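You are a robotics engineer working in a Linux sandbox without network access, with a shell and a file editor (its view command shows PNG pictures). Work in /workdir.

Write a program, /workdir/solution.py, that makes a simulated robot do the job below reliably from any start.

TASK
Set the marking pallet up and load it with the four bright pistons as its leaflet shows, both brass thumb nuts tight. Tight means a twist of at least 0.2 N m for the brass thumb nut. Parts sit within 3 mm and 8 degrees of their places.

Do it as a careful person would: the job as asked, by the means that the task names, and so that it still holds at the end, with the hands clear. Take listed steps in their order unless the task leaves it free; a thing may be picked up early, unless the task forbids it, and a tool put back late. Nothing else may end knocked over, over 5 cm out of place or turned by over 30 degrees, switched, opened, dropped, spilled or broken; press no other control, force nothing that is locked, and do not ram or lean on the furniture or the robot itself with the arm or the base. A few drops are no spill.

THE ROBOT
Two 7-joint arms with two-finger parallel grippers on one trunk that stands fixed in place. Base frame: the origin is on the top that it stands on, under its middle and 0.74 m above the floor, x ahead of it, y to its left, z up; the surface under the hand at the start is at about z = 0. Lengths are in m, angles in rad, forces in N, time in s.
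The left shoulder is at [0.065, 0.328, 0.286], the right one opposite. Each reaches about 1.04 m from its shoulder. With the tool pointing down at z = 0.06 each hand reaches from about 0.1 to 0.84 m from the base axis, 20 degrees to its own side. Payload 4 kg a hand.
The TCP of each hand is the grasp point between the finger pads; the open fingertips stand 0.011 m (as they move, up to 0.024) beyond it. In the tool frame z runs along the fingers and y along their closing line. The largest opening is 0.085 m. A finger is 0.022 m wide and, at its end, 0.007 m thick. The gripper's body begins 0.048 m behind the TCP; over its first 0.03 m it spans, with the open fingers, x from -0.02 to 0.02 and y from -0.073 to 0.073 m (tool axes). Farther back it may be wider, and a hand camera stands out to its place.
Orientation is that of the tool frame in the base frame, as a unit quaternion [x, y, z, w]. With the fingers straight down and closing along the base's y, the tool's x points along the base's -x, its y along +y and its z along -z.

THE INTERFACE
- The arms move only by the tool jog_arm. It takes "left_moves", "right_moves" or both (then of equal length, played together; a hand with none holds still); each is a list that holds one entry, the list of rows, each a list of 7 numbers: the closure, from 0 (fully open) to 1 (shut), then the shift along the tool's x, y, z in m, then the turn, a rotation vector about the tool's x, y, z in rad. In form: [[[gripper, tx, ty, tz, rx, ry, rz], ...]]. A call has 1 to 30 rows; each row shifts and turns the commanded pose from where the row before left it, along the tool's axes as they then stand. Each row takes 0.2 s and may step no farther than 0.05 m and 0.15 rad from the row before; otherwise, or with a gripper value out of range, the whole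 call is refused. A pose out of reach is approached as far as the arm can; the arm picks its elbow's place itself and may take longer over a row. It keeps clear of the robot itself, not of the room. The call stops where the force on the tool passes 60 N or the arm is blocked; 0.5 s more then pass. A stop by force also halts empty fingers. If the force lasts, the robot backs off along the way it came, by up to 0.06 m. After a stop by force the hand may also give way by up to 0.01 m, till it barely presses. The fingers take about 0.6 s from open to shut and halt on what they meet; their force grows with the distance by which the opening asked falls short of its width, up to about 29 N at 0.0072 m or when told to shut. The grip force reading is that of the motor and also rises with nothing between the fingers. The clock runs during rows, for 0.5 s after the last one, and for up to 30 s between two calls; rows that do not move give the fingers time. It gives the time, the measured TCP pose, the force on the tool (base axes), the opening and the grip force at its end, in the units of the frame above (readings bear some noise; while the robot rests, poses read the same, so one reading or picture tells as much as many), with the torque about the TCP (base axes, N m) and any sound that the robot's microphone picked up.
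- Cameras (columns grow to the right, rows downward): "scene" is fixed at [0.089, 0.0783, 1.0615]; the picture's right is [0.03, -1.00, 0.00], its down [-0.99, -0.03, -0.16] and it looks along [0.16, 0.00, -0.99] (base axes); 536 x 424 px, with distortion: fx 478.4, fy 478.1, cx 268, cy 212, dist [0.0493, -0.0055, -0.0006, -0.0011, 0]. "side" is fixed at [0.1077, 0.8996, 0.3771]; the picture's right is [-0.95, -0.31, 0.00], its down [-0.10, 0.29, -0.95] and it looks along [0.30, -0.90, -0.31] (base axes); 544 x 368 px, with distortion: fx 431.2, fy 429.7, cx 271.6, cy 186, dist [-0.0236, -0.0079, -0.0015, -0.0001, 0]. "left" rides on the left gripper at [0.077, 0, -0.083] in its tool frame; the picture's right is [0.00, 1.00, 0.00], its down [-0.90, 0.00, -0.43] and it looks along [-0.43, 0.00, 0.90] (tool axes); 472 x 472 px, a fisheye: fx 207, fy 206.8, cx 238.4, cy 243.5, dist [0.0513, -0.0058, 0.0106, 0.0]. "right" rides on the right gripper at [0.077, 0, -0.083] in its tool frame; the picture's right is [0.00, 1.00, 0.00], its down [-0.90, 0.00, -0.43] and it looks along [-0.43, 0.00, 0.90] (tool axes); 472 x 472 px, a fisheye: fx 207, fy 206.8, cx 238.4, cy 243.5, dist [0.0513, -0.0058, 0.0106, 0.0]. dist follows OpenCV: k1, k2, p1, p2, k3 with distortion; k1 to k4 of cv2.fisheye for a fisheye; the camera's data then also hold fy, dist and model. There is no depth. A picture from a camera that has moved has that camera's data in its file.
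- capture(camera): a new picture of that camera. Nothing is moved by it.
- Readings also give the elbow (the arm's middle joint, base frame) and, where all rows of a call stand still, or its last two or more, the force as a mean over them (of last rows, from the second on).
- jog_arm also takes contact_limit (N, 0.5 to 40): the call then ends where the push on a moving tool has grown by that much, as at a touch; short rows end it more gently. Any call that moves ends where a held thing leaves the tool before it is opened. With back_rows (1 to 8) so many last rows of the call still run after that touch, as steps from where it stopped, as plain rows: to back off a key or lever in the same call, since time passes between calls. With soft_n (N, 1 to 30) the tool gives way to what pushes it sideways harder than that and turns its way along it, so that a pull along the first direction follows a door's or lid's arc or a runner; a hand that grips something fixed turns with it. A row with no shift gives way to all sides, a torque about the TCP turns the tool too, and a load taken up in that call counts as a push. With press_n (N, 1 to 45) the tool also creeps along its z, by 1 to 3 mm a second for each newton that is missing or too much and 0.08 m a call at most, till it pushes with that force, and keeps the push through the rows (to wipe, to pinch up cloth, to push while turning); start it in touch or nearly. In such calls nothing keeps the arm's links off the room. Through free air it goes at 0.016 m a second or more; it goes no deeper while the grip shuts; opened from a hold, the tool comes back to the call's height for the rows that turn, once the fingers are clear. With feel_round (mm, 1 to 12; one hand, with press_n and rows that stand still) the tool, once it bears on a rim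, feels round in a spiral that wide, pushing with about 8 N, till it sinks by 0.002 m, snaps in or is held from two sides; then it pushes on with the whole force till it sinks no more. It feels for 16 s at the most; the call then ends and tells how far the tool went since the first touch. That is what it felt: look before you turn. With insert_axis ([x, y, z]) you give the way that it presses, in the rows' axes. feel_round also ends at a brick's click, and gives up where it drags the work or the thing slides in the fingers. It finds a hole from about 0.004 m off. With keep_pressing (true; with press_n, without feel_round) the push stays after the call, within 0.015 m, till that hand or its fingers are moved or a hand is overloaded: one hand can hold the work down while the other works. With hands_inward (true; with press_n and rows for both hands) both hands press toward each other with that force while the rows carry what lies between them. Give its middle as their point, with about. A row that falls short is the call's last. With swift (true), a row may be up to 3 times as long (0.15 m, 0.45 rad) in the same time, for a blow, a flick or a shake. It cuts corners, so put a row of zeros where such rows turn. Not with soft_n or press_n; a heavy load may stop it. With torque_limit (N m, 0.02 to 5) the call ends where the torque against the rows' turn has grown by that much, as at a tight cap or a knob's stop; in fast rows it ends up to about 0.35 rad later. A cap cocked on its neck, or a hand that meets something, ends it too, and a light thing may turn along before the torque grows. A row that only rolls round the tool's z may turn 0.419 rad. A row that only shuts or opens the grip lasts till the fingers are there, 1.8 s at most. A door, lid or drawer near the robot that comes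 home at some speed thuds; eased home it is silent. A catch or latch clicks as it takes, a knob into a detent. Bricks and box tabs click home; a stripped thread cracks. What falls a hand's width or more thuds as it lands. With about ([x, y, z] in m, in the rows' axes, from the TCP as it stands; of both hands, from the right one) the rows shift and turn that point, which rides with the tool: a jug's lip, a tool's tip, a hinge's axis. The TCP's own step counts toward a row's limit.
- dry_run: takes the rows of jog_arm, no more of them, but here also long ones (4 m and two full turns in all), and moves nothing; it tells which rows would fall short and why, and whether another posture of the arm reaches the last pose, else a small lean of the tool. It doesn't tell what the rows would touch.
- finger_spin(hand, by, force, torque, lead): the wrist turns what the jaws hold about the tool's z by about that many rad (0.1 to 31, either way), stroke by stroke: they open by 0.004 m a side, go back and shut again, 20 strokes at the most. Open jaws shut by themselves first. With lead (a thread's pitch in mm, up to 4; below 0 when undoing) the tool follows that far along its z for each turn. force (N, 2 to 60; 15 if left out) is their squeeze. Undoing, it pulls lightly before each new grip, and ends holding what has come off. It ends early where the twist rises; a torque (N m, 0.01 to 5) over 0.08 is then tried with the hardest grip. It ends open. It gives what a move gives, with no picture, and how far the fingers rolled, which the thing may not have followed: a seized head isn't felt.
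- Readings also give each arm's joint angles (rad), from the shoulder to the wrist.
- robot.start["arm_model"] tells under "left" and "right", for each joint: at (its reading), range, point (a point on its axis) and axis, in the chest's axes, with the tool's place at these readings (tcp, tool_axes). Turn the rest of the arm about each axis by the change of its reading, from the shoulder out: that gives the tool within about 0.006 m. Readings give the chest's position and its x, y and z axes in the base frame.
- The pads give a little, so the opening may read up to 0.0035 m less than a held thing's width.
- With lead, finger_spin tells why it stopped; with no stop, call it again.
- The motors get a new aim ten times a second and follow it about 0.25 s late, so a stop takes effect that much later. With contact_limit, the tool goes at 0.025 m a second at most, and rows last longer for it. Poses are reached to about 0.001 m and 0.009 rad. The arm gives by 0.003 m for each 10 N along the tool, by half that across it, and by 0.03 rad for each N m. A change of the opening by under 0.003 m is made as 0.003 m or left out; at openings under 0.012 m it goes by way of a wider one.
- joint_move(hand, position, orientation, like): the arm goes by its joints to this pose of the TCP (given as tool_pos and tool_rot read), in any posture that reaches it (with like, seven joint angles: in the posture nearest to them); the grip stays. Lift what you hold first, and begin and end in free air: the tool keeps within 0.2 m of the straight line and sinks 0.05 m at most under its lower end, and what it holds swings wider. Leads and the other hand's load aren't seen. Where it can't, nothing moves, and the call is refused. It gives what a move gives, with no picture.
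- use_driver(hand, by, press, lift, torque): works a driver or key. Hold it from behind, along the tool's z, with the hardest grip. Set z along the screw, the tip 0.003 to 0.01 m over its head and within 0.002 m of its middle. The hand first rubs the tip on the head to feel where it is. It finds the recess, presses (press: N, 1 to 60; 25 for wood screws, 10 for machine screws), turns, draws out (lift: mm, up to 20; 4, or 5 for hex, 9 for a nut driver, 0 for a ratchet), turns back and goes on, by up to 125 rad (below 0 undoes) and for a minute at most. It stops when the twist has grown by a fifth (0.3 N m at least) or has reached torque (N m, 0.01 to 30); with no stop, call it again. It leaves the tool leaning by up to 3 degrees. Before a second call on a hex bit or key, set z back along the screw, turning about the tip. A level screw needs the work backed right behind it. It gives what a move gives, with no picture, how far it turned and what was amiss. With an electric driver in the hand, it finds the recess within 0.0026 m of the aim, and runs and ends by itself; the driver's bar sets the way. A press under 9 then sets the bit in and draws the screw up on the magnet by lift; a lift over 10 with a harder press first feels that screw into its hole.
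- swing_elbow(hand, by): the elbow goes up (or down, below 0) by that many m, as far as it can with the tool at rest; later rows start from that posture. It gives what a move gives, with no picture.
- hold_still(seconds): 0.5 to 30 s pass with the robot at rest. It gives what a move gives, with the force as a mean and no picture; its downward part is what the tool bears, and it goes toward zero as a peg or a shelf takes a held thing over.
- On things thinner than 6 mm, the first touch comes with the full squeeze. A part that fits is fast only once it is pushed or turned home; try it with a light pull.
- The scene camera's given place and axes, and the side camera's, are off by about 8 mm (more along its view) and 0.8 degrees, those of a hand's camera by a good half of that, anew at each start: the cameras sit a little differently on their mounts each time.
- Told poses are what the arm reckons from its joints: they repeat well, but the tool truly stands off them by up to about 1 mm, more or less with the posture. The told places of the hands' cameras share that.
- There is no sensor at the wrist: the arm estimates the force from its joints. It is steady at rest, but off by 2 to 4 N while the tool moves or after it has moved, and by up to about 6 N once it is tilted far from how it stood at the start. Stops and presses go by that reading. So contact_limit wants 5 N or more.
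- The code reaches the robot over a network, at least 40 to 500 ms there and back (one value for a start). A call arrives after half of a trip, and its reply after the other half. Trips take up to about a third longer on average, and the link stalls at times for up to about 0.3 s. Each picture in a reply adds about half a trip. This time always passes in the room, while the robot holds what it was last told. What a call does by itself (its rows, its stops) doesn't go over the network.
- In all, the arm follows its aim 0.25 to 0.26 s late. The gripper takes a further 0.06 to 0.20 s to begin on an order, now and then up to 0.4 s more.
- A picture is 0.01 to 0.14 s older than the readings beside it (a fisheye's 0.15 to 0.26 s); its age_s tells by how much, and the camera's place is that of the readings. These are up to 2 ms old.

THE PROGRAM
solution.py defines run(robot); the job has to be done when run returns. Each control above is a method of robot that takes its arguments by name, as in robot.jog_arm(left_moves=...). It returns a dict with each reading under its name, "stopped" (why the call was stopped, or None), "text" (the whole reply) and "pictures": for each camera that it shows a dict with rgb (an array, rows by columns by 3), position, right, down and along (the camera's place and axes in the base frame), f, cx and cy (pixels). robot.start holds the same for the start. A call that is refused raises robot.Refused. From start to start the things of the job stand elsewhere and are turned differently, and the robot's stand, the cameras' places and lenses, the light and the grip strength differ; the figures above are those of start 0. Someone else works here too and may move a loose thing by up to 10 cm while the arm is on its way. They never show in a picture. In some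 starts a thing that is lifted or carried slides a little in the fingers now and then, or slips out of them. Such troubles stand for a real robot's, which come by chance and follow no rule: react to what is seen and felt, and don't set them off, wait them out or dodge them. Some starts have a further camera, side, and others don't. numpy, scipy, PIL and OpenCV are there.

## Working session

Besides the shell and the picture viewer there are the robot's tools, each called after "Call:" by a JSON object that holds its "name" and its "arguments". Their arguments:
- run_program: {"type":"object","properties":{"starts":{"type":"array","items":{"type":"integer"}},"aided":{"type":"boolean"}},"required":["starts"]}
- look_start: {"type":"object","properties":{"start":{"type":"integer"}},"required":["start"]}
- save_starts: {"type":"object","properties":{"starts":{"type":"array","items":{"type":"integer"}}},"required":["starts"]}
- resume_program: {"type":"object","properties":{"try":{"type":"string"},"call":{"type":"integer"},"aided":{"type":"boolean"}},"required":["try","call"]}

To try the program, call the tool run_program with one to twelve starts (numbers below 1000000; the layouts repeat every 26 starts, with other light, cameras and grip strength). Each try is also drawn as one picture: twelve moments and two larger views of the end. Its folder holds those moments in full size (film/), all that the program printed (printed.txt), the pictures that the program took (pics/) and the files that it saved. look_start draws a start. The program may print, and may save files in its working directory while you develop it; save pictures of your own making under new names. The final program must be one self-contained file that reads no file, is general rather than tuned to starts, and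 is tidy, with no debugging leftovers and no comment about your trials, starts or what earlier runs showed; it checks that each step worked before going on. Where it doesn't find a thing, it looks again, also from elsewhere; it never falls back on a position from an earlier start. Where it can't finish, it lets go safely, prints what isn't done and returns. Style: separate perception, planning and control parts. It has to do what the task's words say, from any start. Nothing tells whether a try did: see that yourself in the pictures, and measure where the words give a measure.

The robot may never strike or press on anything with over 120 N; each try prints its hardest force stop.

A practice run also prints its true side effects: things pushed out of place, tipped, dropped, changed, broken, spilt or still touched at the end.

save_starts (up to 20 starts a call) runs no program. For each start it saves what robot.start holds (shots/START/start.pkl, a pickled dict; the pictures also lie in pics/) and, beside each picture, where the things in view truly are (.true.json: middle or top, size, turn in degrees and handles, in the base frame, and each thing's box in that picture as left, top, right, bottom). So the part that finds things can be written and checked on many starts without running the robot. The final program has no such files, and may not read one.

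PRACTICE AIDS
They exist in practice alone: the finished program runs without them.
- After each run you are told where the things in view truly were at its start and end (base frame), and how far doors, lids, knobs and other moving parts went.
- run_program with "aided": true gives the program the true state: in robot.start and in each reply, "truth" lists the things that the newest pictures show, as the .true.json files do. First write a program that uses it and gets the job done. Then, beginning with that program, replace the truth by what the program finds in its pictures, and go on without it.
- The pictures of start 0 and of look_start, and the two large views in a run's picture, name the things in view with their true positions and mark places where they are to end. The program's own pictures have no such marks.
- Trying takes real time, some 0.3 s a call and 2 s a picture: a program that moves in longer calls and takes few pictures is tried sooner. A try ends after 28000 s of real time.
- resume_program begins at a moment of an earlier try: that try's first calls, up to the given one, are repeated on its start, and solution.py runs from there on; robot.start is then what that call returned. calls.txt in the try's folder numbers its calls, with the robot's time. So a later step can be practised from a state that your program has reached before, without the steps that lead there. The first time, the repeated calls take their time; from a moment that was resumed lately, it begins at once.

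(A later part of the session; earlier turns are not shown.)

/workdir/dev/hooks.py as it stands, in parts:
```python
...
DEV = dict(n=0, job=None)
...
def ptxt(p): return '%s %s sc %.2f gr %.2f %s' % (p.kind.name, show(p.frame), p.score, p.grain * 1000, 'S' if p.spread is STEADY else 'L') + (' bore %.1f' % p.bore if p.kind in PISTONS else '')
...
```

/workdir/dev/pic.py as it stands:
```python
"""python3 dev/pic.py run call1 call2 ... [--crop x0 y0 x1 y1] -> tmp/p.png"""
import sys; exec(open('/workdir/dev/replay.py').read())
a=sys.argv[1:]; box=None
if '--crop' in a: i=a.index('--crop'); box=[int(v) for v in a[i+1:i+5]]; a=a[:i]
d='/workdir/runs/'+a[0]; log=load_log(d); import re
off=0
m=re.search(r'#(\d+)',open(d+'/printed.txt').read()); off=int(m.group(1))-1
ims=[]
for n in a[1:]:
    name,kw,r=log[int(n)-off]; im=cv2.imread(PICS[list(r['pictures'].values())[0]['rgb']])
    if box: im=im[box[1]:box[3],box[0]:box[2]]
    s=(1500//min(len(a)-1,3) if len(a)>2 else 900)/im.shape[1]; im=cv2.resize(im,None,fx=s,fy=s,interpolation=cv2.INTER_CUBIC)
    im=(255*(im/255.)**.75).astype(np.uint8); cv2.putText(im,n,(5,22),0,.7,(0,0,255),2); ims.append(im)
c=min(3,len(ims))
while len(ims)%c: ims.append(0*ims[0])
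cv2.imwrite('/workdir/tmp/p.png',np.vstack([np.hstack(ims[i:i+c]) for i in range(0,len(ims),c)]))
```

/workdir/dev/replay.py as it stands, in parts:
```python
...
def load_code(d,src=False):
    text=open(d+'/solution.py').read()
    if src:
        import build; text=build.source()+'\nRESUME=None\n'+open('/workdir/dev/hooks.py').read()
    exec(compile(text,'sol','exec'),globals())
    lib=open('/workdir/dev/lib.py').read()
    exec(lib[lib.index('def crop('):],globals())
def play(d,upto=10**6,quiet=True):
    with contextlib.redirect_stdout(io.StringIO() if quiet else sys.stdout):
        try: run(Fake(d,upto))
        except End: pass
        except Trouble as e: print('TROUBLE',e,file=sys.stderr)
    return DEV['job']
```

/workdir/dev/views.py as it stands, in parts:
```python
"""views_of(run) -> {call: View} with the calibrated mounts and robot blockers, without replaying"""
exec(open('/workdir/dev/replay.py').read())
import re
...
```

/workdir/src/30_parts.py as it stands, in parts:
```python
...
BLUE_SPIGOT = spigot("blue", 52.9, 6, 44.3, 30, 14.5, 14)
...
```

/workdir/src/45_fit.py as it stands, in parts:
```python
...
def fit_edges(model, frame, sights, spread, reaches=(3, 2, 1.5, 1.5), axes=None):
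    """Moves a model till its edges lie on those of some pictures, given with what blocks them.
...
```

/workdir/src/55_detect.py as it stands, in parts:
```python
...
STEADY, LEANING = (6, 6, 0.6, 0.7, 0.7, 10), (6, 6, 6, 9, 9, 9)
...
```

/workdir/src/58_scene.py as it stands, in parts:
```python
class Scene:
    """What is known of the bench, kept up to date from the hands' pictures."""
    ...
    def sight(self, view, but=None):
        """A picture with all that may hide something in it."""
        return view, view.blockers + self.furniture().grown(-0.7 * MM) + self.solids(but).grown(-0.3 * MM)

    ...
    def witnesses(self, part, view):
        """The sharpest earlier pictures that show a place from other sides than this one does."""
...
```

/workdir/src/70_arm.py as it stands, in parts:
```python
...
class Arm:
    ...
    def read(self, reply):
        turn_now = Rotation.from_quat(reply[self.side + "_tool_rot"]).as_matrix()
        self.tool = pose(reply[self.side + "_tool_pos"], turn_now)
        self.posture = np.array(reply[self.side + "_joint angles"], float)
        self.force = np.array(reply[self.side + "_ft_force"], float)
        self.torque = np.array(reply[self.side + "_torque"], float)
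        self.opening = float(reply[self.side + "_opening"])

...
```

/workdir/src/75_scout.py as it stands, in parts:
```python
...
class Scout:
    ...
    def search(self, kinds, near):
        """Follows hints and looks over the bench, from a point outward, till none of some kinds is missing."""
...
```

View /workdir/runs/022_start4/film.png

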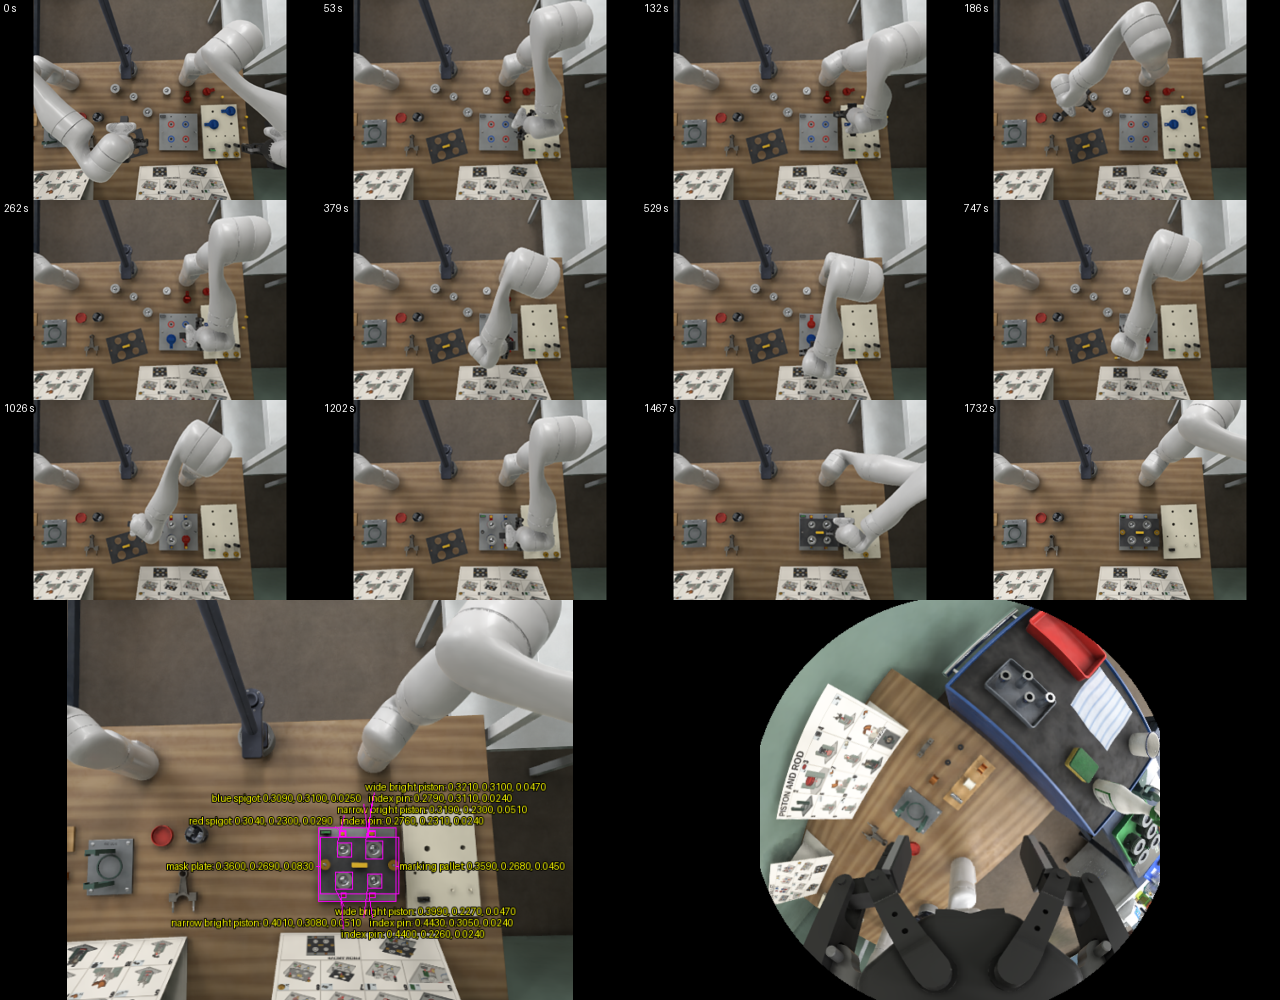

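```bash
cd /workdir && awk '/== PICK index pin \(199.1/,/== PICK index pin \(180.8/' runs/022_start19/printed.txt | cut -c1-190 | head -150
```

```text
== PICK index pin (199.1 587.2 6.8) yaw -85.2 tilt 90.0 sc 1.00 gr 0.77 S left cost 7.3 pitch 40 goal 2.6s
  #146 l joint  [250.6 510.9 117.5] e F[-0.9 -1.  -0.9] op 22.8 t 362 
  #147 l joint  [122.3 580.7  72.5] e F[-0.5 -3.2  1.7] op 22.8 t 365 
  #148 l jog_a  [122.4 580.6  72.5] e[ 0.3 -0.1 -0.1] F[-0.7 -3.   1.8] op 39.6 t 366 
  #149 capture
     focus index pin (198.9 587.3 6.8) yaw -85.1 tilt 90.0 sc 0.98 gr 0.89 S d [-0.1  0.   0.2] r [-0.  0. -0.]
  #150 l jog_a  [122.4 580.6  72.5] e[ 0.5 -0.2 -0.1] F[-0.6 -3.   1.7] op 39.6 t 368 
  #151 l jog_a {'contact_limit': 9} [176.  585.1  27.4] e[ 0.6 -0.2 -0.2] F[-1.4 -2.  -0.3] op 39.6 t 372 
  #152 capture
     focus index pin (198.6 587.5 6.8) yaw -85.0 tilt 90.0 sc 1.09 gr 0.58 S d [-0.2  0.   0.3] r [-0.   0.2 -0. ]
  #153 l jog_a  [175.8 585.2  27.4] e[ 0.4 -0.1 -0.2] F[-1.6 -1.9 -0.3] op 14.0 t 374 
  #154 l jog_a  [175.3 585.1 147.6] e[-0.1 -0.2 -0. ] F[-0.7 -1.9  0. ] op 14.0 t 376 
== PUT (263.0 400.7 24.0) yaw 15.2 tilt 0.0 cost 2.3
  #155 REFUSED joint_move it found no way there; nothing moved
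  #156 l jog_a {'contact_limit': 12} [175.2 585.2 177.5] e[-0.2 -0.1 -0.1] F[-0.2 -2.  -0.2] op 14.0 t 379 
  #157 REFUSED joint_move it found no way there; nothing moved
  #158 l jog_a {'contact_limit': 12} [175.4 585.  208. ] e[ 0.  -0.3  0.4] F[-0.4 -1.9  0.2] op 14.0 t 381 
  #159 REFUSED joint_move it found no way there; nothing moved
  #160 l jog_a {'contact_limit': 12} [174.8 584.9 238.3] e[-0.6 -0.4  0.7] F[-1.1 -2.4  0.1] op 14.0 t 383 
== PUT (427.0 320.6 24.0) yaw -14.8 tilt 0.0 cost 2.5
  #161 l joint  [320.5 514.5 206.3] e F[-2.4 -0.6 -1.8] op 14.0 t 389 
  #162 l joint  [432.8 340.2 158.7] e F[-0.8  0.1 -0.2] op 14.0 t 394 
  #163 l jog_a  [432.6 340.4 158.8] e[ 0.2 -0.1  0.1] F[-0.9  0.  -0.2] op 14.0 t 395 
  #164 capture
     held sup 0.92 n 73 shift [-3.9 -0.2  4.3] rot [ 0.1  2.  -0. ]
     pallet sup 0.88 n 231 d [-0.1  0.7  0.2] r [-0. -0. -0.]
  #165 l jog_a  [432.5 339.7 158.7] e[ 0.3  0.1 -0. ] F[ 0.   1.  -0.3] op 14.0 t 397 
  #166 l jog_a {'contact_limit': 12} [432.2 339.9  76.4] e[-0.   0.3  0.2] F[0.5 0.3 0. ] op 14.0 t 401 
  #167 capture
     held sup 0.94 n 73 shift [-0.5 -0.1  0.9] rot [0.1 0.7 0. ]
     pallet sup 0.91 n 195 d [-0.   0.   0.3] r [ 0.  0. -0.]
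     tab hole off by [ 0.2  0.1 -0. ]
  #168 l jog_a  [432.4 339.9  72.6] e[0.3 0.3 0.2] F[ 0.7  0.9 -0.1] op 14.0 t 402 
  #169 l jog_a {'contact_limit': 8} [432.5 339.9  63.6] e[ 0.4  0.3 11.2] F[ 0.4  0.5 -0.1] op 14.0 t 404 stopped in row 6: TOUCH
  #170 l jog_a {'press_n': 10, 'feel_round': 3.0} [433.5 342.6  56.7] e[ 1.4  3.  -6.9] F[0.7 0.6 0.4] op 14.0 t 413 went: [0.0011, 0.0029, -0.007] | stopped in row 2: it sank and bears agai
  #171 l jog_a {'contact_limit': 8} [433.5 342.8  56.7] e[0.  0.2 4.3] F[-0.3  1.1  0.8] op 14.0 t 415 stopped in row 2: TOUCH
  #172 l jog_a  [433.5 342.8  56.6] e[ 0.   0.2 -0.1] F[0.3 0.7 0. ] op 22.8 t 416 
  #173 l jog_a  [432.9 343.  107. ] e[-0.6  0.4  0.3] F[ 0.4  1.3 -0.9] op 22.8 t 418 
  #174 capture
     seated index pin (428.6 320.8 24.0) yaw -16.3 tilt 0.2 sc 0.60 gr 0.91 S vs release d [1.2 0.5 0. ] r [ 0.1 -0.2  0. ] vs goal d [ 0.2 -1.3  0. ] r [-0.2 -0.   0. ]
     tab hole off by [ 0.1  7.7 -0. ]
     focus index pin (428.4 320.5 24.0) yaw -16.3 tilt 0.2 sc 0.74 gr 0.87 S d [-0.1 -0.4  0. ] r [0. 0. 0.]
  #175 l jog_a  [433.1 342.9 158.2] e[-0.4  0.3 -0.5] F[ 0.5  0.6 -1.2] op 22.8 t 420 
== STATE 175 index pin
== INSPECT
  #176 l joint  [383.4 294.  174.9] e F[ 0.9 -0.5  1.4] op 22.8 t 435 
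  #177 l jog_a  [383.5 294.1 174.8] e[-0.3  0.1 -0.2] F[0.7 0.5 1.6] op 85.2 t 436 
  #178 capture
  #179 l joint  [325.3 434.9 174.7] e F[ 1.7 -1.  -1.1] op 85.2 t 448 
  #180 l jog_a  [325.4 434.9 174.6] e[ 0.  -0.2 -0.4] F[ 1.7 -0.9 -1.1] op 85.2 t 449 
  #181 capture
     pallet sup 0.92 n 260 d [ 0.1 -0.3 -0.3] r [ 0.  -0.1 -0. ]
     pallet sup 0.93 n 259 d [-0.2 -0.2  0. ] r [-0.  0. -0.]
     seated blue spigot (385.3 320.9 17.9) yaw 100.8 tilt 0.3 sc 0.76 gr 1.15 S vs release d [-0.   0.5 -0. ] r [-0.3 -0.   0.7] vs goal d [ 0.2 -0.2 -0.1] r [-0.2 -0.  10.9]
     seated blue spigot (385.5 321.1 17.9) yaw 101.0 tilt 0.1 sc 0.77 gr 1.17 S vs release d [ 0.1  0.3 -0.1] r [-0.2  0.1  0.9] vs goal d [ 0.4 -0.4 -0.1] r [-0.1  0.  11.1]
     seated blue spigot (305.3 400.4 18.3) yaw -90.2 tilt 0.4 sc 0.86 gr 1.16 S vs release d [ 0.1 -0.   0.1] r [-0.1  0.2  0.1] vs goal d [0.4 0.2 0.3] r [-0.4  0.  -0.1]
     seated blue spigot (305.2 400.7 18.2) yaw -90.1 tilt 0.5 sc 0.82 gr 1.15 S vs release d [-0.2 -0.2  0. ] r [-0.1  0.   0.2] vs goal d [0.1 0.  0.2] r [-0.4 -0.2  0. ]
     seated red spigot (385.4 400.6 17.7) yaw 89.1 tilt 0.3 sc 0.78 gr 1.16 S vs release d [-0.2 -0.  -0.2] r [-0.2 -0.2 -0.4] vs goal d [-0.1 -0.3 -0.3] r [-0.2 -0.2 -0.9]
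     seated red spigot (385.6 400.8 17.8) yaw 89.0 tilt 0.3 sc 0.78 gr 1.16 S vs release d [ 0.  -0.2 -0.1] r [-0.3  0.  -0.4] vs goal d [ 0.2 -0.4 -0.2] r [-0.3  0.  -0.9]
     seated red spigot (304.8 321.0 17.9) yaw -90.5 tilt 0.2 sc 0.81 gr 1.16 S vs release d [ 0.2  0.  -0.2] r [ 0.  -0.1 -0.4] vs goal d [-0.2 -0.2 -0.1] r [-0.2  0.  -0.4]
     seated red spigot (304.8 321.1 18.1) yaw -90.5 tilt 0.2 sc 0.80 gr 1.16 S vs release d [ 0.1 -0.  -0. ] r [-0.1 -0.1 -0.4] vs goal d [-0.3 -0.3  0.1] r [-0.2  0.  -0.5]
     seated index pin (427.1 400.4 24.0) yaw 72.1 tilt 0.2 sc 0.96 gr 1.18 S vs release d [-0.5  0.2 -0.2] r [-0.1 -0.  -0. ] vs goal d [-0.3  0.   0. ] r [-0.2 -0.1 -0. ]
     seated index pin (427.2 400.4 24.1) yaw 72.2 tilt 0.2 sc 0.94 gr 1.18 S vs release d [-0.4  0.1 -0.1] r [-0. -0.  0.] vs goal d [-0.3 -0.1  0.1] r [-0.2 -0.1 -0. ]
== PICK index pin (428.4 320.5 24.0) yaw -16.3 tilt 0.2 sc 0.74 gr 0.87 S left cost 1.1 pitch 0 goal 1.9s
  #182 l joint  [428.  320.  124.6] e F[1.  0.5 0.2] op 85.2 t 458 
  #183 l jog_a  [427.9 320.3 123.8] e[-0.1 -0.2 -0.5] F[1.  0.2 1.1] op 40.4 t 460 
  #184 capture
     focus index pin (427.9 322.7 34.0) yaw 0.7 tilt 0.0 sc 0.67 gr 0.84 S d [-1.  2. 10.] r [-0.   0.2 17. ]
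the index pin is not where it was seen
== STATE 184 index pin
== INSPECT
  #185 l joint  [383.4 294.  175.5] e F[ 1.2 -0.3  0.9] op 40.4 t 467 
  #186 l jog_a  [383.5 294.  175.4] e[-0.1 -0.   0.4] F[ 1.1 -0.3  0.9] op 84.8 t 468 
  #187 capture
  #188 l joint  [325.4 434.9 175.1] e F[ 0.8 -0.1  0.1] op 84.8 t 480 
  #189 l jog_a  [325.4 434.9 175.1] e[ 0.2 -0.2  0.1] F[ 0.8 -0.2  0.3] op 84.8 t 481 
  #190 capture
     pallet sup 0.94 n 259 d [ 0.3 -0.1  0.1] r [ 0.1 -0.   0. ]
     pallet sup 0.94 n 258 d [-0.   0.1 -0.1] r [ 0.  0. -0.]
     seated blue spigot (385.4 320.8 18.0) yaw 100.8 tilt 0.4 sc 0.78 gr 1.16 S vs release d [-0.   0.5  0. ] r [-0.4  0.   0.7] vs goal d [ 0.2 -0.3 -0. ] r [-0.4  0.  10.9]
     seated blue spigot (385.5 321.0 17.9) yaw 100.8 tilt 0.3 sc 0.81 gr 1.17 S vs release d [ 0.2  0.3 -0. ] r [-0.3  0.1  0.7] vs goal d [ 0.4 -0.4 -0.1] r [-0.3  0.1 10.8]
     seated blue spigot (305.3 400.3 18.4) yaw -90.1 tilt 0.5 sc 0.85 gr 1.17 S vs release d [ 0.  -0.1  0.2] r [-0.2  0.2  0.2] vs goal d [0.3 0.1 0.4] r [-0.5 -0.  -0. ]
     seated blue spigot (305.3 400.5 18.1) yaw -90.1 tilt 0.4 sc 0.85 gr 1.16 S vs release d [-0.1 -0.1 -0.1] r [-0.1  0.1  0.1] vs goal d [0.2 0.1 0.1] r [-0.3 -0.1 -0.1]
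     seated red spigot (385.5 400.5 17.9) yaw 89.1 tilt 0.4 sc 0.80 gr 1.16 S vs release d [-0.2 -0.1  0. ] r [-0.3 -0.2 -0.4] vs goal d [-0.  -0.3 -0.1] r [-0.3 -0.2 -0.9]
     seated red spigot (385.6 400.6 17.8) yaw 89.0 tilt 0.2 sc 0.80 gr 1.16 S vs release d [-0.1 -0.3 -0.1] r [-0.2 -0.1 -0.4] vs goal d [ 0.  -0.5 -0.2] r [-0.2 -0.1 -0.9]
     seated red spigot (304.9 320.9 18.2) yaw -90.4 tilt 0.2 sc 0.82 gr 1.17 S vs release d [0.1 0.1 0.1] r [-0.  -0.1 -0.2] vs goal d [-0.3 -0.2  0.2] r [-0.2  0.1 -0.3]
     seated red spigot (305.0 320.9 18.0) yaw -90.5 tilt 0.2 sc 0.82 gr 1.16 S vs release d [ 0.1  0.2 -0.1] r [-0.  -0.1 -0.4] vs goal d [-0.3 -0.1  0. ] r [-0.2  0.  -0.5]
     seated index pin (427.3 400.3 24.1) yaw 72.2 tilt 0.2 sc 0.93 gr 1.18 S vs release d [-0.4  0.1 -0.2] r [-0.  -0.1  0. ] vs goal d [-0.3 -0.1  0.1] r [-0.2 -0.1 -0. ]
     seated index pin (427.3 400.2 24.0) yaw 72.1 tilt 0.2 sc 0.94 gr 1.19 S vs release d [-0.4  0.  -0.2] r [-0.1 -0.  -0. ] vs goal d [-0.3 -0.2  0. ] r [-0.2 -0.1  0. ]
== PICK index pin (427.9 322.7 34.0) yaw 0.7 tilt 0.0 sc 0.67 gr 0.84 S left cost 0.6 pitch 0 goal 0.8s
  #191 l joint  [428.5 322.9 132.2] e F[2.3 0.1 0.9] op 84.8 t 488 
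  #192 l jog_a  [428.5 322.9 132. ] e[ 0.6  0.2 -0.2] F[ 1.6  0.1 -1. ] op 40.0 t 489 
  #193 capture
     focus index pin (428.2 322.4 34.0) yaw -6.7 tilt 0.0 sc 0.70 gr 0.87 S d [ 0.2 -0.3  0. ] r [-0.  -0.  -7.5]
  #194 l jog_a  [428.5 322.9 132.1] e[ 0.3  0.5 -0.1] F[ 1.8  0.1 -1. ] op 40.0 t 491 
  #195 l jog_a {'contact_limit': 9} [427.9 322.2  61.5] e[-0.3 -0.2 -0.7] F[1.6 0.3 0.3] op 40.0 t 494 
  #196 capture
     focus index pin (428.4 323.6 34.0) yaw 3.4 tilt 0.0 sc 0.59 gr 0.58 S d [0.1 1.2 0. ] r [-0.   0.  10.1]
  #197 l jog_a {'contact_limit': 9} [428.4 323.7  61.5] e[ 0.   0.1 -0.7] F[ 0.7 -0.2  0.6] op 40.0 t 496 
  #198 l jog_a  [428.5 323.6  61.4] e[ 0.1  0.  -0.8] F[ 0.8 -1.3  0.6] op 14.0 t 497 
  #199 l jog_a  [428.1 323.2 164.2] e[-0.3 -0.4 -0. ] F[ 0.7 -0.3  0.3] op 14.0 t 499 
== PUT (427.1 320.5 24.0) yaw 3.1 tilt 0.0 cost 0.6
  #200 l joint  [427.2 320.1 163.7] e F[ 1.3  0.4 -0.4] op 14.0 t 500 
  #201 l jog_a  [427.4 320.5 163.6] e[ 0.4 -0.   0.1] F[ 1.5  0.6 -0.6] op 14.0 t 501 
  #202 capture
     held sup 0.51 n 64 shift [-0.5 -0.9  0.2] rot [ 0.1 -1.1  0. ]
     pallet sup 0.90 n 275 d [-0.4  0.   0.5] r [0. 0. 0.]
  #203 l jog_a  [426.6 319.6 163.5] e[-0.3 -0.2  0. ] F[0.3 0.3 0.9] op 14.0 t 502 
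  #204 l jog_a {'contact_limit': 12} [426.6 319.2  74.9] e[-0.3 -0.6  0.2] F[1.9 0.2 1.4] op 14.0 t 507 
  #205 capture
     held sup 0.48 n 47 shift [-0.3  0.3  0.3] rot [-0.  -0.7 -0. ]
     pallet sup 0.94 n 168 d [-0.  -0.1  0.7] r [-0.  0.  0.]
     tab hole off by [-0.7  4.5 -0. ]
  #206 l jog_a  [425.4 324.3  70.3] e[-0.9 -0.2  0.3] F[0.2 0.4 1.3] op 14.0 t 508 
  #207 l jog_a {'contact_limit': 8} [426.3 324.5  67.2] e[-0.  -0.  17.2] F[ 1.6 -1.   0.6] op 14.0 t 510 stopped in row 4: TOUCH
  #208 l jog_a {'press_n': 10, 'feel_round': 3.0} [428.8 323.   61.4] e[ 2.5 -1.5 -5.8] F[ 1.4 -0.8  1.8] op 14.0 t 515 went: [0.0025, -0.0011, -0.0057] | stopped in row 2: it sank and bears
  #209 l jog_a {'contact_limit': 8} [429.1 322.9  61.3] e[ 0.3 -0.1 11.3] F[2.1 0.  1.1] op 14.0 t 516 stopped in row 3: TOUCH
  #210 l jog_a  [429.3 319.2  62.2] e[-0.2  0.7 -0.1] F[0.8 0.5 0.1] op 14.0 t 517 
  #211 l jog_a {'contact_limit': 8} [429.3 319.   53.5] e[-0.2  0.5  3.5] F[ 1.3 -1.   0.5] op 14.0 t 519 stopped in row 5: TOUCH
  #212 l jog_a  [429.5 319.1  54.6] e[0.  0.6 1.1] F[ 1.2 -0.4  1.1] op 22.8 t 520 
  #213 l jog_a  [430.  318.7 104.2] e[0.5 0.2 0.7] F[ 0.7 -0.2 -0.2] op 22.8 t 522 
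  #214 capture
     seated index pin (427.1 320.7 24.2) yaw 3.0 tilt 0.2 sc 0.81 gr 0.85 S vs release d [0.  0.  0.2] r [ 0.1 -0.1 -0. ] vs goal d [ 0.  -0.   0.2] r [-0.1 -0.1  0. ]
     tab hole off by [ 0.2 -0.3 -0. ]
     pallet sup 0.94 n 172 d [-0.3 -0.1  0.4] r [-0.  0.  0.]
  #215 l jog_a  [428.8 318.6 164. ] e[-0.7  0.1  0.5] F[ 1.2 -0.7 -0.6] op 22.8 t 524 
== STATE 215 index pin
== PICK index pin (180.8 399.2 16.0) yaw -0.1 tilt 0.0 sc 1.00 gr 1.26 S left cost 2.7 pitch 22 goal 5.5s
```

```bash
cd /workdir && awk '/== PICK index pin \(524.5/,/== PICK wide/' runs/022_start4/printed.txt | grep -v "seated [brin].* vs goal" | cut -c1-170 | head -120
```

```text
== PICK index pin (524.5 468.3 7.8) yaw 88.1 tilt 70.0 sc 0.85 gr 0.82 S left cost 5.5 pitch 60 goal 1.3s
  #233 l joint  [549.1 467.2 101. ] e F[-0.5  3.6 -2.2] op 22.3 t 611 
  #234 l jog_a  [549.2 467.1 101.1] e[-0.3 -0.3 -0.1] F[-0.5  3.6 -2.2] op 39.7 t 613 
  #235 capture
     focus index pin (524.6 468.5 7.8) yaw 87.9 tilt 70.0 sc 0.91 gr 0.94 S d [ 0.2 -0.   0.1] r [-0.  -0.1 -0. ]
  #236 l jog_a  [549.2 467.1 101.1] e[-0.4 -0.4 -0.1] F[-0.5  3.6 -2.2] op 39.7 t 616 
  #237 l jog_a {'contact_limit': 9} [537.1 468.2  33.4] e[-0.3  0.2  1.1] F[-1.1  2.2 -0.4] op 39.7 t 620 
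  #238 capture
     focus index pin (525.7 470.3 7.8) yaw 88.1 tilt 70.0 sc 0.68 gr 0.64 S d [ 1.9 -0.4  1. ] r [-0.   0.1  0.1]
  #239 l jog_a {'contact_limit': 9} [538.7 469.4  32.4] e[ 0.2 -0.5  0.1] F[-0.6  1.8 -1.4] op 39.7 t 622 
  #240 l jog_a  [541.8 469.8  37.7] e[ 3.3 -0.1  5.4] F[2.6 2.4 5.9] op 0.0 t 623 
  #241 l jog_a  [541.8 469.9  37.8] e[ 3.3 -0.   5.5] F[ 1.5  2.8 -3. ] op 22.9 t 625 
  #242 l jog_a  [550.  467.2 101.7] e[ 0.4 -0.3  0.5] F[ 0.8  1.4 -2.3] op 22.9 t 627 
the fingers did not shut on the index pin
== STATE 242 index pin
== PICK index pin (525.7 470.3 7.8) yaw 88.1 tilt 70.0 sc 0.68 gr 0.64 S left cost 10.4 pitch 50 goal 13.6s
  #243 l joint  [562.7 469.1  98.5] e F[-0.2  3.   0.4] op 22.9 t 642 
  #244 l jog_a  [563.  468.9  98.1] e[ 0.5 -0.2  0.8] F[-0.3  2.4  0.4] op 40.0 t 644 
  #245 capture
     focus index pin (544.6 480.6 6.9) yaw -90.7 tilt 90.0 sc 0.69 gr 0.96 S d [10.8 -7.2 17.2] r [   0.3 -176.1  -31.1]
the index pin is not where it was seen
== STATE 245 index pin
== PICK index pin (544.6 480.6 6.9) yaw -90.7 tilt 90.0 sc 0.69 gr 0.96 S left cost 7.4 pitch 60 goal 0.8s
  #246 l joint  [508.9 614.6 131.2] e F[-0.7  2.4 -2.2] op 40.0 t 655 
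  #247 l joint  [491.3 481.5  90. ] e F[0.6 2.1 0.4] op 40.0 t 664 
  #248 l jog_a  [491.3 481.5  89.8] e[0.2 0.3 0.2] F[0.6 2.1 0.3] op 22.9 t 666 
  #249 capture
     focus index pin (544.6 480.2 6.9) yaw -92.5 tilt 90.0 sc 0.87 gr 0.95 S d [ 0.3  0.  -0. ] r [ 0.  -1.8 -0. ]
  #250 l jog_a  [491.3 482.2  89.8] e[ 0.1 -0.4  0.2] F[-0.3  1.4  0.4] op 22.9 t 668 
  #251 l jog_a {'contact_limit': 9} [526.2 481.1  28.6] e[ 0.   0.  -0.3] F[-2.1  1.6 -0.3] op 22.9 t 672 
  #252 capture
     - index pin (544.6 480.2 6.9) yaw -92.5 tilt 90.0 sc 0.87 gr 0.95 S
     focus index pin (544.6 480.2 6.9) yaw -92.5 tilt 90.0 sc 0.87 gr 0.95 S d [0. 0. 0.] r [0. 0. 0.]
  #253 l jog_a  [490.9 483.2  89. ] e[-0.3  0.6 -0.6] F[ 0.2  0.5 -0.8] op 22.9 t 675 
the index pin is not where it was seen
== STATE 253 index pin
  #254 l joint  [461.6 564.  146.4] e F[ 0.3  1.9 -1.6] op 22.9 t 680 
  #255 l joint  [462.2 500.8 137. ] e F[-1.   1.5 -2.2] op 22.9 t 683 
  #256 l jog_a  [462.1 500.9 137.1] e[-0.1  0.3  0.1] F[-1.   1.4 -2.1] op 85.3 t 684 
  #257 capture
     + index pin (528.8 481.2 7.0) yaw 87.2 tilt 89.5 sc 0.84 gr 1.03 L
== PICK index pin (528.8 481.2 7.0) yaw 87.2 tilt 89.5 sc 0.84 gr 1.03 L left cost 24.6 pitch 90 STAGE 11.4s
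  #258 l joint  [534.  481.  100.1] e F[-0.4  2.3  0.6] op 85.3 t 708 
  #259 l jog_a  [534.1 481.  100.3] e[-0.1  0.1  0.3] F[-1.   1.6  0. ] op 23.2 t 710 
  #260 capture
     focus index pin (528.8 481.0 7.0) yaw 87.1 tilt 89.8 sc 0.92 gr 0.95 L d [-0.2 -0.   0. ] r [ 0.3 -0.1  0. ]
  #261 l jog_a  [535.  481.1 100. ] e[ 0.3  0.5 -0. ] F[-1.6  1.4  0.5] op 23.2 t 713 
  #262 l jog_a {'contact_limit': 9} [534.9 480.4  29.6] e[-0.1 -0.2 -0.4] F[-0.9  1.6 -0.8] op 23.2 t 717 
  #263 capture
     focus index pin (528.6 481.0 7.9) yaw 87.2 tilt 92.5 sc 0.91 gr 0.65 L d [ 0.   0.9 -0.2] r [2.7 0.  0. ]
  #264 l jog_a {'contact_limit': 9} [535.9 480.9  30.5] e[ 0.1  0.3 -0.1] F[-0.4  2.4 -0.3] op 23.2 t 720 
  #265 l jog_a  [535.7 480.7  30.1] e[-0.1  0.1 -0.5] F[-0.4  2.6 -0.6] op 13.6 t 722 
  #266 l jog_a  [535.4 480.1 149.5] e[-0.4 -0.5 -0.7] F[ 1.1  2.5 -2.9] op 13.6 t 724 
== PUT (500.0 148.0 6.8) yaw 0.6 tilt 90.0 cost 13.2
  #267 l joint  [500.2 141.9 150. ] e F[ 0.  -0.6 -2.8] op 13.6 t 728 
  #268 l jog_a  [500.1 142.1 149.7] e[ 0.1  0.4 -0.1] F[ 0.  -0.7 -2.9] op 13.6 t 729 
  #269 capture
     held sup 0.68 n 64 shift [-0.2  1.   0.5] rot [ 0.  -0.2  1. ]
     pallet sup 0.92 n 235 d [ 0.1 -0.4 -0.3] r [ 0.1  0.1 -0. ]
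  #270 l jog_a  [499.2 141.7 149.9] e[ 0.2 -0.1  0.1] F[ 0.  -0.7 -1.1] op 13.6 t 731 
  #271 l jog_a {'contact_limit': 12} [499.2 142.2  36.9] e[ 0.2  0.4 -0.4] F[ 0.9  3.  -1.7] op 13.6 t 736 
  #272 capture
     held sup 0.70 n 69 shift [-0.2  0.  -0.2] rot [ 0.   0.1 -0.5]
     pallet sup 0.91 n 112 d [ 0.8 -0.5 -0.1] r [ 0.  0. -0.]
  #273 l jog_a {'contact_limit': 8} [498.9 142.1  29.9] e[-0.1  0.3  5.9] F[ 0.1  1.9 -1.4] op 13.6 t 739 stopped in row 5: TOUCH
  #274 l jog_a  [498.9 142.1  29.8] e[-0.1  0.3 -0.1] F[ 0.5  1.8 -2.4] op 22.9 t 740 
  #275 l jog_a  [499.4 142.9  79.8] e[ 0.4  1.1 -0.1] F[ 0.5  2.2 -1.6] op 22.9 t 742 
  #276 capture
     focus index pin (499.7 148.7 6.8) yaw 0.3 tilt 89.7 sc 0.84 gr 0.86 L d [ 0.   0.4 -0.2] r [-0.3 -0.1 -0. ]
  #277 l jog_a  [498.6 143.1 150.1] e[-0.4  1.3  0.3] F[ 0.7  1.4 -2.6] op 22.9 t 745 
== STATE 277 index pin
== INSPECT
  #278 l joint  [379.7 193.3 175.4] e F[-1.2  3.2 -1.2] op 22.9 t 747 
  #279 l jog_a  [380.1 193.4 175.1] e[ 0.3 -0.1  0.1] F[-1.1  3.1 -1.3] op 85.3 t 749 
  #280 capture
  #281 l joint  [359.9 344.4 175.3] e F[-1.3  2.1 -2. ] op 85.3 t 762 
  #282 l jog_a  [359.9 344.4 175.3] e[ 0.  -0.5  0.3] F[-1.3  2.1 -2. ] op 85.3 t 763 
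  #283 capture
     pallet sup 0.93 n 265 d [-0.9  0.8 -0.2] r [ 0.1  0.  -0. ]
     pallet sup 0.94 n 265 d [-0.   0.2  0.1] r [ 0.1  0.  -0. ]
== PICK index pin (499.7 148.7 6.8) yaw 0.3 tilt 89.7 sc 0.84 gr 0.86 L left cost 6.4 pitch 50 goal 1.0s
  #284 l joint  [498.9  81.1  81.8] e F[-1.9  2.1 -2.6] op 85.3 t 778 
  #285 l jog_a  [498.9  81.   82. ] e[-0.5 -0.3  0.2] F[-1.8  2.1 -2.5] op 23.2 t 780 
  #286 capture
     focus index pin (499.9 148.7 6.8) yaw 0.2 tilt 89.3 sc 0.93 gr 0.96 L d [ 0.1 -0.   0.1] r [-0.4 -0.1 -0. ]
  #287 l jog_a  [498.7  82.2  81.9] e[-0.7  0.4 -0.3] F[-1.8  2.3 -3.8] op 23.2 t 783 
  #288 l jog_a {'contact_limit': 9} [499.7 126.3  27.5] e[-0.   0.2 -0.6] F[-1.4  3.  -3.6] op 23.2 t 787 
  #289 capture
     focus index pin (499.9 148.4 6.6) yaw 1.1 tilt 89.1 sc 0.77 gr 0.66 L d [ 0.  -0.2  0.2] r [-0.1  0.9  0. ]
  #290 l jog_a  [499.7 126.1  27.7] e[-0.  -0.  -0.4] F[-1.4  3.  -3.6] op 13.9 t 789 
  #291 l jog_a  [499.6 127.1 148.2] e[-0.1  1.  -0.1] F[-0.6  1.9 -1.7] op 13.9 t 792 
== PUT (277.4 231.9 24.0) yaw 148.5 tilt 0.0 cost 2.8
  #292 l joint  [266.1 214.  158.4] e F[-1.4  1.2 -2.1] op 13.9 t 803 
  #293 l jog_a  [266.2 214.  158.4] e[-0.2 -0.4 -0. ] F[-1.5  1.3 -2.1] op 13.9 t 804 
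  #294 capture
     held sup 0.76 n 71 shift [ 0.4  0.1 -0.8] rot [ 0.2  0.2 -0.2]
     pallet sup 0.73 n 335 d [ 0.5 -0.7  0.3] r [ 0.1 -0.  -0. ]
  #295 l jog_a  [266.5 215.2 158.3] e[-0.2  0.3 -0.1] F[-1.3  1.5 -1.8] op 13.9 t 806 
  #296 l jog_a {'contact_limit': 12} [266.7 215.4  68.7] e[-0.   0.5 -0.5] F[-1.   3.5 -0.7] op 13.9 t 810 
  #297 capture
     held sup 0.72 n 71 shift [ 0.3 -0.7 -0.6] rot [ 0.1  0.5 -0.2]
     pallet sup 0.53 n 283 d [ 1.  -1.   0.5] r [-0.  -0.   0.3]
     pallet sup 0.53 n 284 d [ 1.1 -1.2  0.6] r [-0.  -0.   0.3]
     pallet sup 0.53 n 287 d [ 1.  -1.1  0.5] r [-0.  -0.   0.3]
     tab hole off by [0.3 2.7 0. ]
  #298 l jog_a  [266.9 218.7  63.7] e[ 0.2  0.3 -0.2] F[-1.   1.8 -0.7] op 13.9 t 813 
  #299 l jog_a {'contact_limit': 8} [266.5 218.6  56.3] e[-0.2  0.2 12.4] F[-2.1  1.  -0.6] op 13.9 t 815 stopped in row 5: TOUCH
  #300 l jog_a  [266.3 216.7  57.3] e[-0.1  1.  -0. ] F[-1.9  1.6 -1.8] op 13.9 t 816 
  #301 l jog_a {'contact_limit': 8} [266.1 216.4  56.2] e[-0.3  0.7 12.3] F[-1.2  0.3 -1.5] op 13.9 t 818 stopped in row 3: TOUCH
  #302 l jog_a {'press_n': 10, 'feel_round': 3.0} [267.4 215.7  46.3] e[ 1.   0.  -9.9] F[-1.6  1.9 -0.6] op 13.6 t 823 went: [0.0011, -0.0009, -0.0098] | stopped in row 
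  #303 l jog_a {'contact_limit': 8} [267.3 215.6  46.1] e[-0.1 -0.1  2.2] F[-2.   1.3  3.3] op 13.6 t 824 
  #304 l jog_a  [267.3 215.6  46.2] e[-0.1 -0.1  2.3] F[-1.4  1.9 -1.9] op 22.3 t 826 
  #305 l jog_a  [266.8 215.5  94.3] e[-0.6 -0.2  0.4] F[-1.2  0.5 -1.8] op 22.9 t 828 
  #306 capture
     tab hole off by [ 0. -0. -0.]
     pallet sup 0.60 n 300 d [ 0.6 -1.1  0.6] r [0.1 0.  0.1]
     pallet sup 0.60 n 300 d [ 0.6 -1.1  0.6] r [0.1 0.  0.1]
     pallet sup 0.60 n 301 d [ 0.6 -1.1  0.6] r [0.1 0.  0.1]
  #307 l jog_a  [267.3 215.7 159.1] e[-0.1  0.   0.7] F[-0.7  1.3 -0.5] op 22.9 t 831 
== STATE 307 wide piston
```

```bash
cd /workdir && python3 dev/pic.py 022_start4 235 238 245 249 252 257 --crop 150 130 330 310
```

```text
(no output)
```

View /workdir/tmp/p.png

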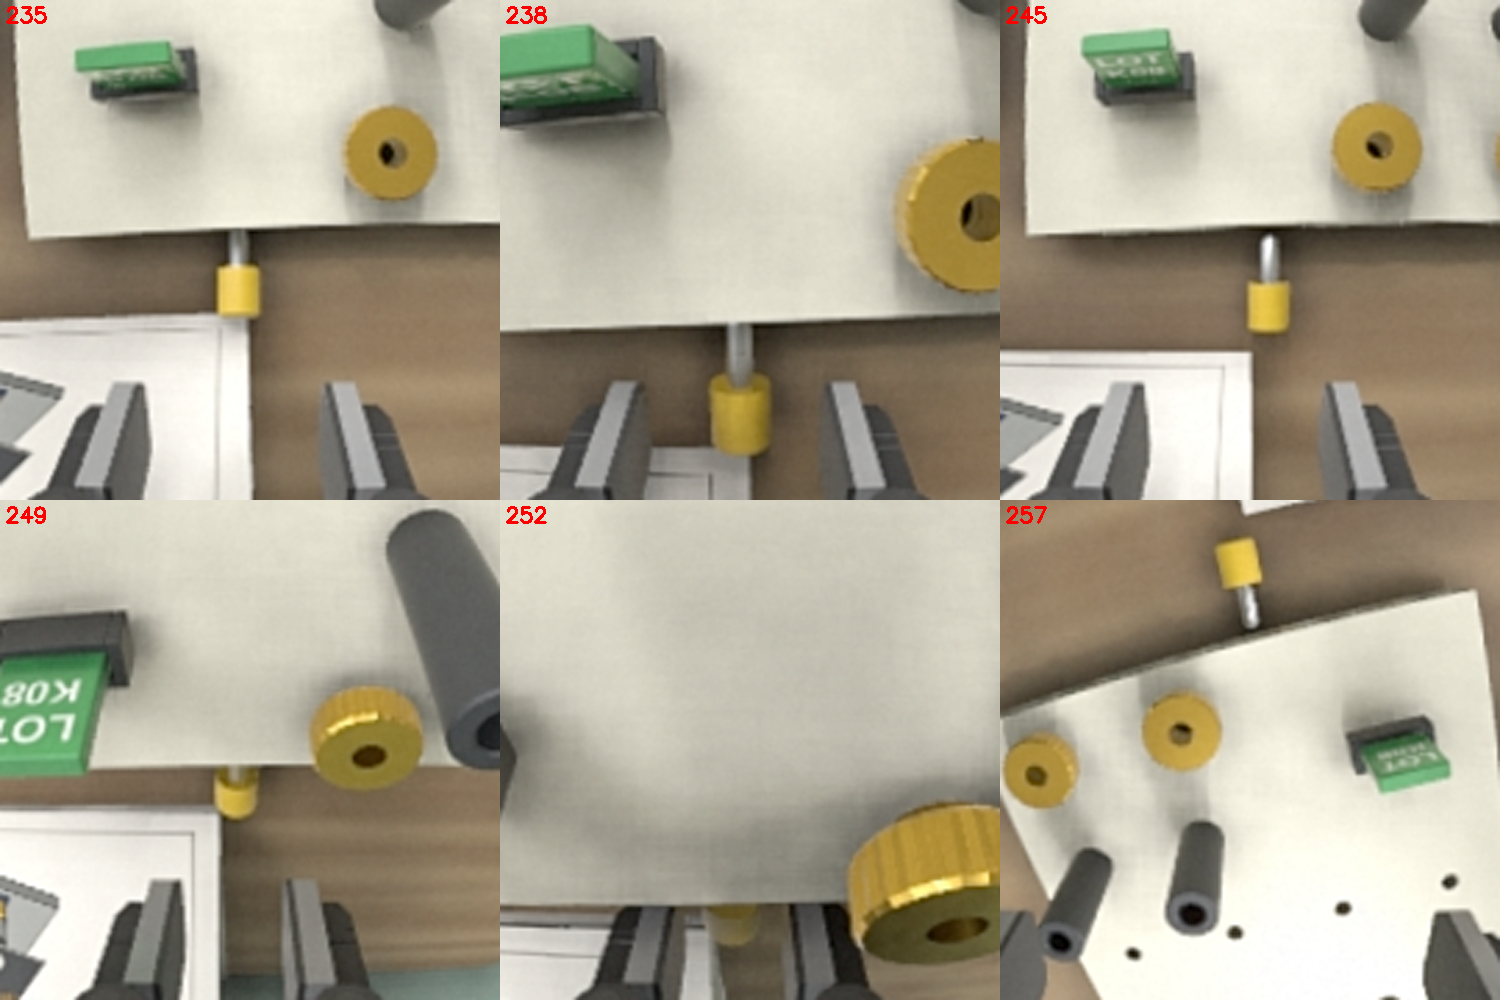

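```bash
cd /workdir && grep -n -A9 "== PICK blue spigot (326.1 463.1\|== PICK blue spigot (326.1 463.5" runs/022_start4/printed.txt | cut -c1-150 | grep -v "seated\|pallet"; grep -B22 "== PICK narrow piston (159.4" runs/022_start4/printed.txt | cut -c1-170; cat > tmp/ff.py <<'E'
exec(open('/workdir/dev/replay.py').read())
import re
d='runs/022_start4'; load_code(d)
txt=open(d+'/printed.txt').read()
calls=[int(re.search(r'#(\d+) capture',txt[m.end():]).group(1)) for m in re.finditer(r'== PICK blue spigot \(326',txt)]
print(calls)
_r=Scene.refine
def r(s,part,view,known=None,*a):
    p=_r(s,part,view,known,*a)
    if DEV['n'] in calls and part.kind is BLUE_SPIGOT and p.score>.6:
        W=[view]+s.witnesses(part,view)
        f=fit_edges(p.kind.model,p.frame,[s.sight(v,known) for v in W],STEADY,())
        print(DEV['n'],ptxt(p),'edges %.0f'%p.edges,np.round(f.supports,2),np.round(f.counts),[s.views.index(v) for v in W],file=sys.stderr)
    return p
Scene.refine=r
play(d,calls[-1]+1)
E
python3 tmp/ff.py
```

```text
138:== PICK blue spigot (326.1 463.1 20.0) yaw 0.1 tilt 0.0 sc 0.88 gr 0.74 S left cost 0.7 pitch 0 goal 0.0s
139-  #79 l joint  [325.9 462.9 127.4] e F[ 0.3  1.  -2.5] op 24.1 t 241 
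140-  #80 l jog_a  [326.3 463.1 127.1] e[ 0.2 -0.   0.2] F[-0.7  1.9 -2.6] op 41.2 t 243 
141-  #81 capture
142-     focus blue spigot (326.1 463.5 30.0) yaw 0.1 tilt 0.0 sc 0.92 gr 0.94 S d [-0.1  0.3 10. ] r [ 0. -0.  0.]
143-the blue spigot is not where it was seen
144-== STATE 81 blue spigot
145-== INSPECT
146-  #82 l joint  [380.7 194.1 174.7] e F[ 0.7  1.  -1.4] op 41.2 t 248 
147-  #83 l jog_a  [380.7 194.3 174.7] e[ 0.1  0.1 -0.3] F[ 0.7  1.  -1.5] op 84.7 t 249 
--
156:== PICK blue spigot (326.1 463.5 30.0) yaw 0.1 tilt 0.0 sc 0.92 gr 0.94 S left cost 0.6 pitch 0 goal 0.0s
157-  #88 l joint  [325.9 463.7 136.5] e F[-0.7  0.8 -0.5] op 84.7 t 269 
158-  #89 l jog_a  [325.9 463.3 136.9] e[-0.2 -0.2  0. ] F[-0.9  0.7 -0.3] op 41.2 t 270 
159-  #90 capture
160-     focus blue spigot (326.2 463.4 30.0) yaw 0.1 tilt 0.0 sc 0.98 gr 0.99 S d [ 0.1 -0.   0. ] r [-0. -0.  0.]
161-  #91 l jog_a  [325.9 463.3 136.9] e[-0.3 -0.1  0. ] F[-0.9  0.7 -0.3] op 41.2 t 274 
162-  #92 l jog_a {'contact_limit': 9} [326.  463.4  66.1] e[-0.2 -0.  -0.8] F[ 3.1  2.4 -1.8] op 41.2 t 278 
163-  #93 capture
164-     focus blue spigot (326.2 463.3 20.0) yaw 0.1 tilt 0.0 sc 0.98 gr 0.73 S d [  0.   -0.2 -10. ] r [ 0.  0. -0.]
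165-  #94 l jog_a  [326.2 463.3 136.9] e[ 0.  -0.1  0. ] F[ 0.8  2.2 -1.8] op 41.2 t 282 
     pallet sup 0.88 n 153 d [ 0.1 -0.2 -0.1] r [0.1 0.1 0. ]
  #375 l jog_a  [324.1 232.5 164.9] e[ 0.9 -1.   1.2] F[ 0.7  0.5 -1. ] op 52.8 t 973 
== STATE 375 narrow piston
  #376 l joint  [201.6 174.3 107.7] e F[-2.   0.5 -1.5] op 52.8 t 979 
  #377 l joint  [ 43.1 105.1  92.8] e F[-0.5  2.3  1.1] op 52.8 t 985 
  #378 l jog_a  [ 43.2 105.   92.8] e[-0.4  0.3 -0.1] F[-0.5  2.3  1.1] op 84.7 t 986 
  #379 capture
     focus narrow piston (159.5 27.1 0.0) yaw 80.3 tilt 0.0 sc 1.08 gr 0.97 S bore 0.4 d [0.  0.1 0. ] r [-0.  -0.  -2.1]
  #380 l joint  [ 78.7  21.3 205.5] e F[ 0.4  1.9 -1. ] op 84.7 t 990 
  #381 l joint  [ 150.3 -111.9   92.4] e F[ 0.   2.3 -0.1] op 84.7 t 993 
  #382 l jog_a  [ 150.5 -112.    92.9] e[ 0.2  0.2 -0. ] F[-0.1  2.3 -0.1] op 84.7 t 995 
  #383 capture
     focus narrow piston (159.5 27.3 0.0) yaw 77.8 tilt 0.0 sc 1.06 gr 0.97 S bore 0.2 d [0.2 0.1 0. ] r [-0.   0.  -2.5]
  #384 l joint  [ 114.2 -104.7   93.1] e F[ 0.8  0.9 -0.6] op 84.7 t 997 
  #385 l jog_a  [ 114.3 -104.7   93. ] e[-0.2  0.2  0.1] F[ 0.9  1.6 -0.6] op 84.7 t 998 
  #386 capture
     focus narrow piston (159.5 27.3 0.0) yaw 77.8 tilt 0.0 sc 1.07 gr 0.97 S bore 0.0 d [ 0. -0.  0.] r [-0.  0.  0.]
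  #387 l joint  [184.6 -96.2 123.4] e F[-0.9  2.8 -1.2] op 84.7 t 1002 
  #388 l joint  [252.  -78.1  92.7] e F[-0.8  1.9 -1.2] op 84.7 t 1004 
  #389 l jog_a  [251.7 -78.2  93. ] e[ 0.2 -0.5  0.1] F[-0.9  1.9 -1.2] op 84.7 t 1005 
  #390 capture
     focus narrow piston (159.4 27.3 0.0) yaw 76.6 tilt 0.0 sc 1.04 gr 0.97 S bore 0.1 d [-0.   0.1 -0. ] r [-0.   0.  -1.3]
== PICK narrow piston (159.4 27.3 0.0) yaw 76.6 tilt 0.0 sc 1.04 gr 0.97 S bore 0.1 left cost 0.3 pitch 0 goal 0.1s
[81, 90, 103]81 blue spigot (326.0 463.1 20.0) yaw 0.3 tilt 0.0 sc 0.91 gr 0.99 S edges 245 [0.77 0.76 0.81] [299. 266. 222.] [18, 17, 8]
81 blue spigot (326.0 463.1 20.0) yaw 0.3 tilt 0.0 sc 0.91 gr 0.99 S edges 244 [0.77 0.76 0.81] [299. 266. 222.] [18, 17, 8]
81 blue spigot (326.2 463.4 20.6) yaw -0.0 tilt 1.8 sc 0.79 gr 0.93 L edges 295 [0.79 0.73 0.84] [294. 264. 306.] [18, 17, 6]
81 blue spigot (326.1 463.5 30.0) yaw 0.1 tilt 0.0 sc 0.94 gr 0.94 S edges 299 [0.25 0.25 0.59] [293. 260. 302.] [18, 17, 6]
90 blue spigot (326.2 463.4 30.0) yaw 0.1 tilt 0.0 sc 0.98 gr 0.99 S edges 300 [0.33 0.25 0.24] [295. 260. 293.] [21, 17, 18]
90 blue spigot (326.2 463.4 20.0) yaw 0.1 tilt 0.0 sc 0.97 gr 1.04 S edges 299 [0.83 0.69 0.79] [299. 265. 299.] [21, 17, 18]
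90 blue spigot (326.6 463.7 20.7) yaw -0.1 tilt 1.8 sc 0.88 gr 0.98 L edges 292 [0.88 0.67 0.75] [293. 277. 296.] [21, 17, 18]
90 blue spigot (326.2 463.4 30.0) yaw 0.1 tilt 0.0 sc 0.98 gr 0.99 S edges 300 [0.33 0.25 0.24] [295. 260. 293.] [21, 17, 18]
90 blue spigot (326.8 463.6 21.5) yaw -1.5 tilt 4.6 sc 0.81 gr 0.92 L edges 288 [0.82 0.46 0.61] [290. 261. 282.] [21, 17, 18]
90 blue spigot (327.1 463.6 25.6) yaw -17.2 tilt 175.2 sc 0.71 gr 0.94 L edges 182 [0.82 0.49 0.73] [183. 183. 218.] [21, 17, 18]
90 blue spigot (327.1 463.6 25.4) yaw -6.7 tilt 174.9 sc 0.71 gr 0.94 L edges 181 [0.83 0.48 0.73] [184. 180. 218.] [21, 17, 18]
90 blue spigot (326.4 463.6 20.7) yaw -2.3 tilt 33.1 sc 0.77 gr 0.93 L edges 250 [0.77 0.38 0.36] [251. 220. 265.] [21, 17, 18]
103 blue spigot (326.1 463.1 20.0) yaw 0.1 tilt 0.0 sc 0.99 gr 0.99 S edges 222 [0.84 0.84 0.76] [231. 249. 265.] [25, 22, 17]
103 blue spigot (326.1 463.1 20.0) yaw 0.1 tilt 0.0 sc 0.99 gr 0.99 S edges 221 [0.84 0.85 0.75] [231. 249. 265.] [25, 22, 17]
103 blue spigot (326.3 463.1 19.6) yaw -0.1 tilt 1.0 sc 0.89 gr 0.90 L edges 256 [0.87 0.81 0.7 ] [222. 250. 249.] [25, 22, 17]
```

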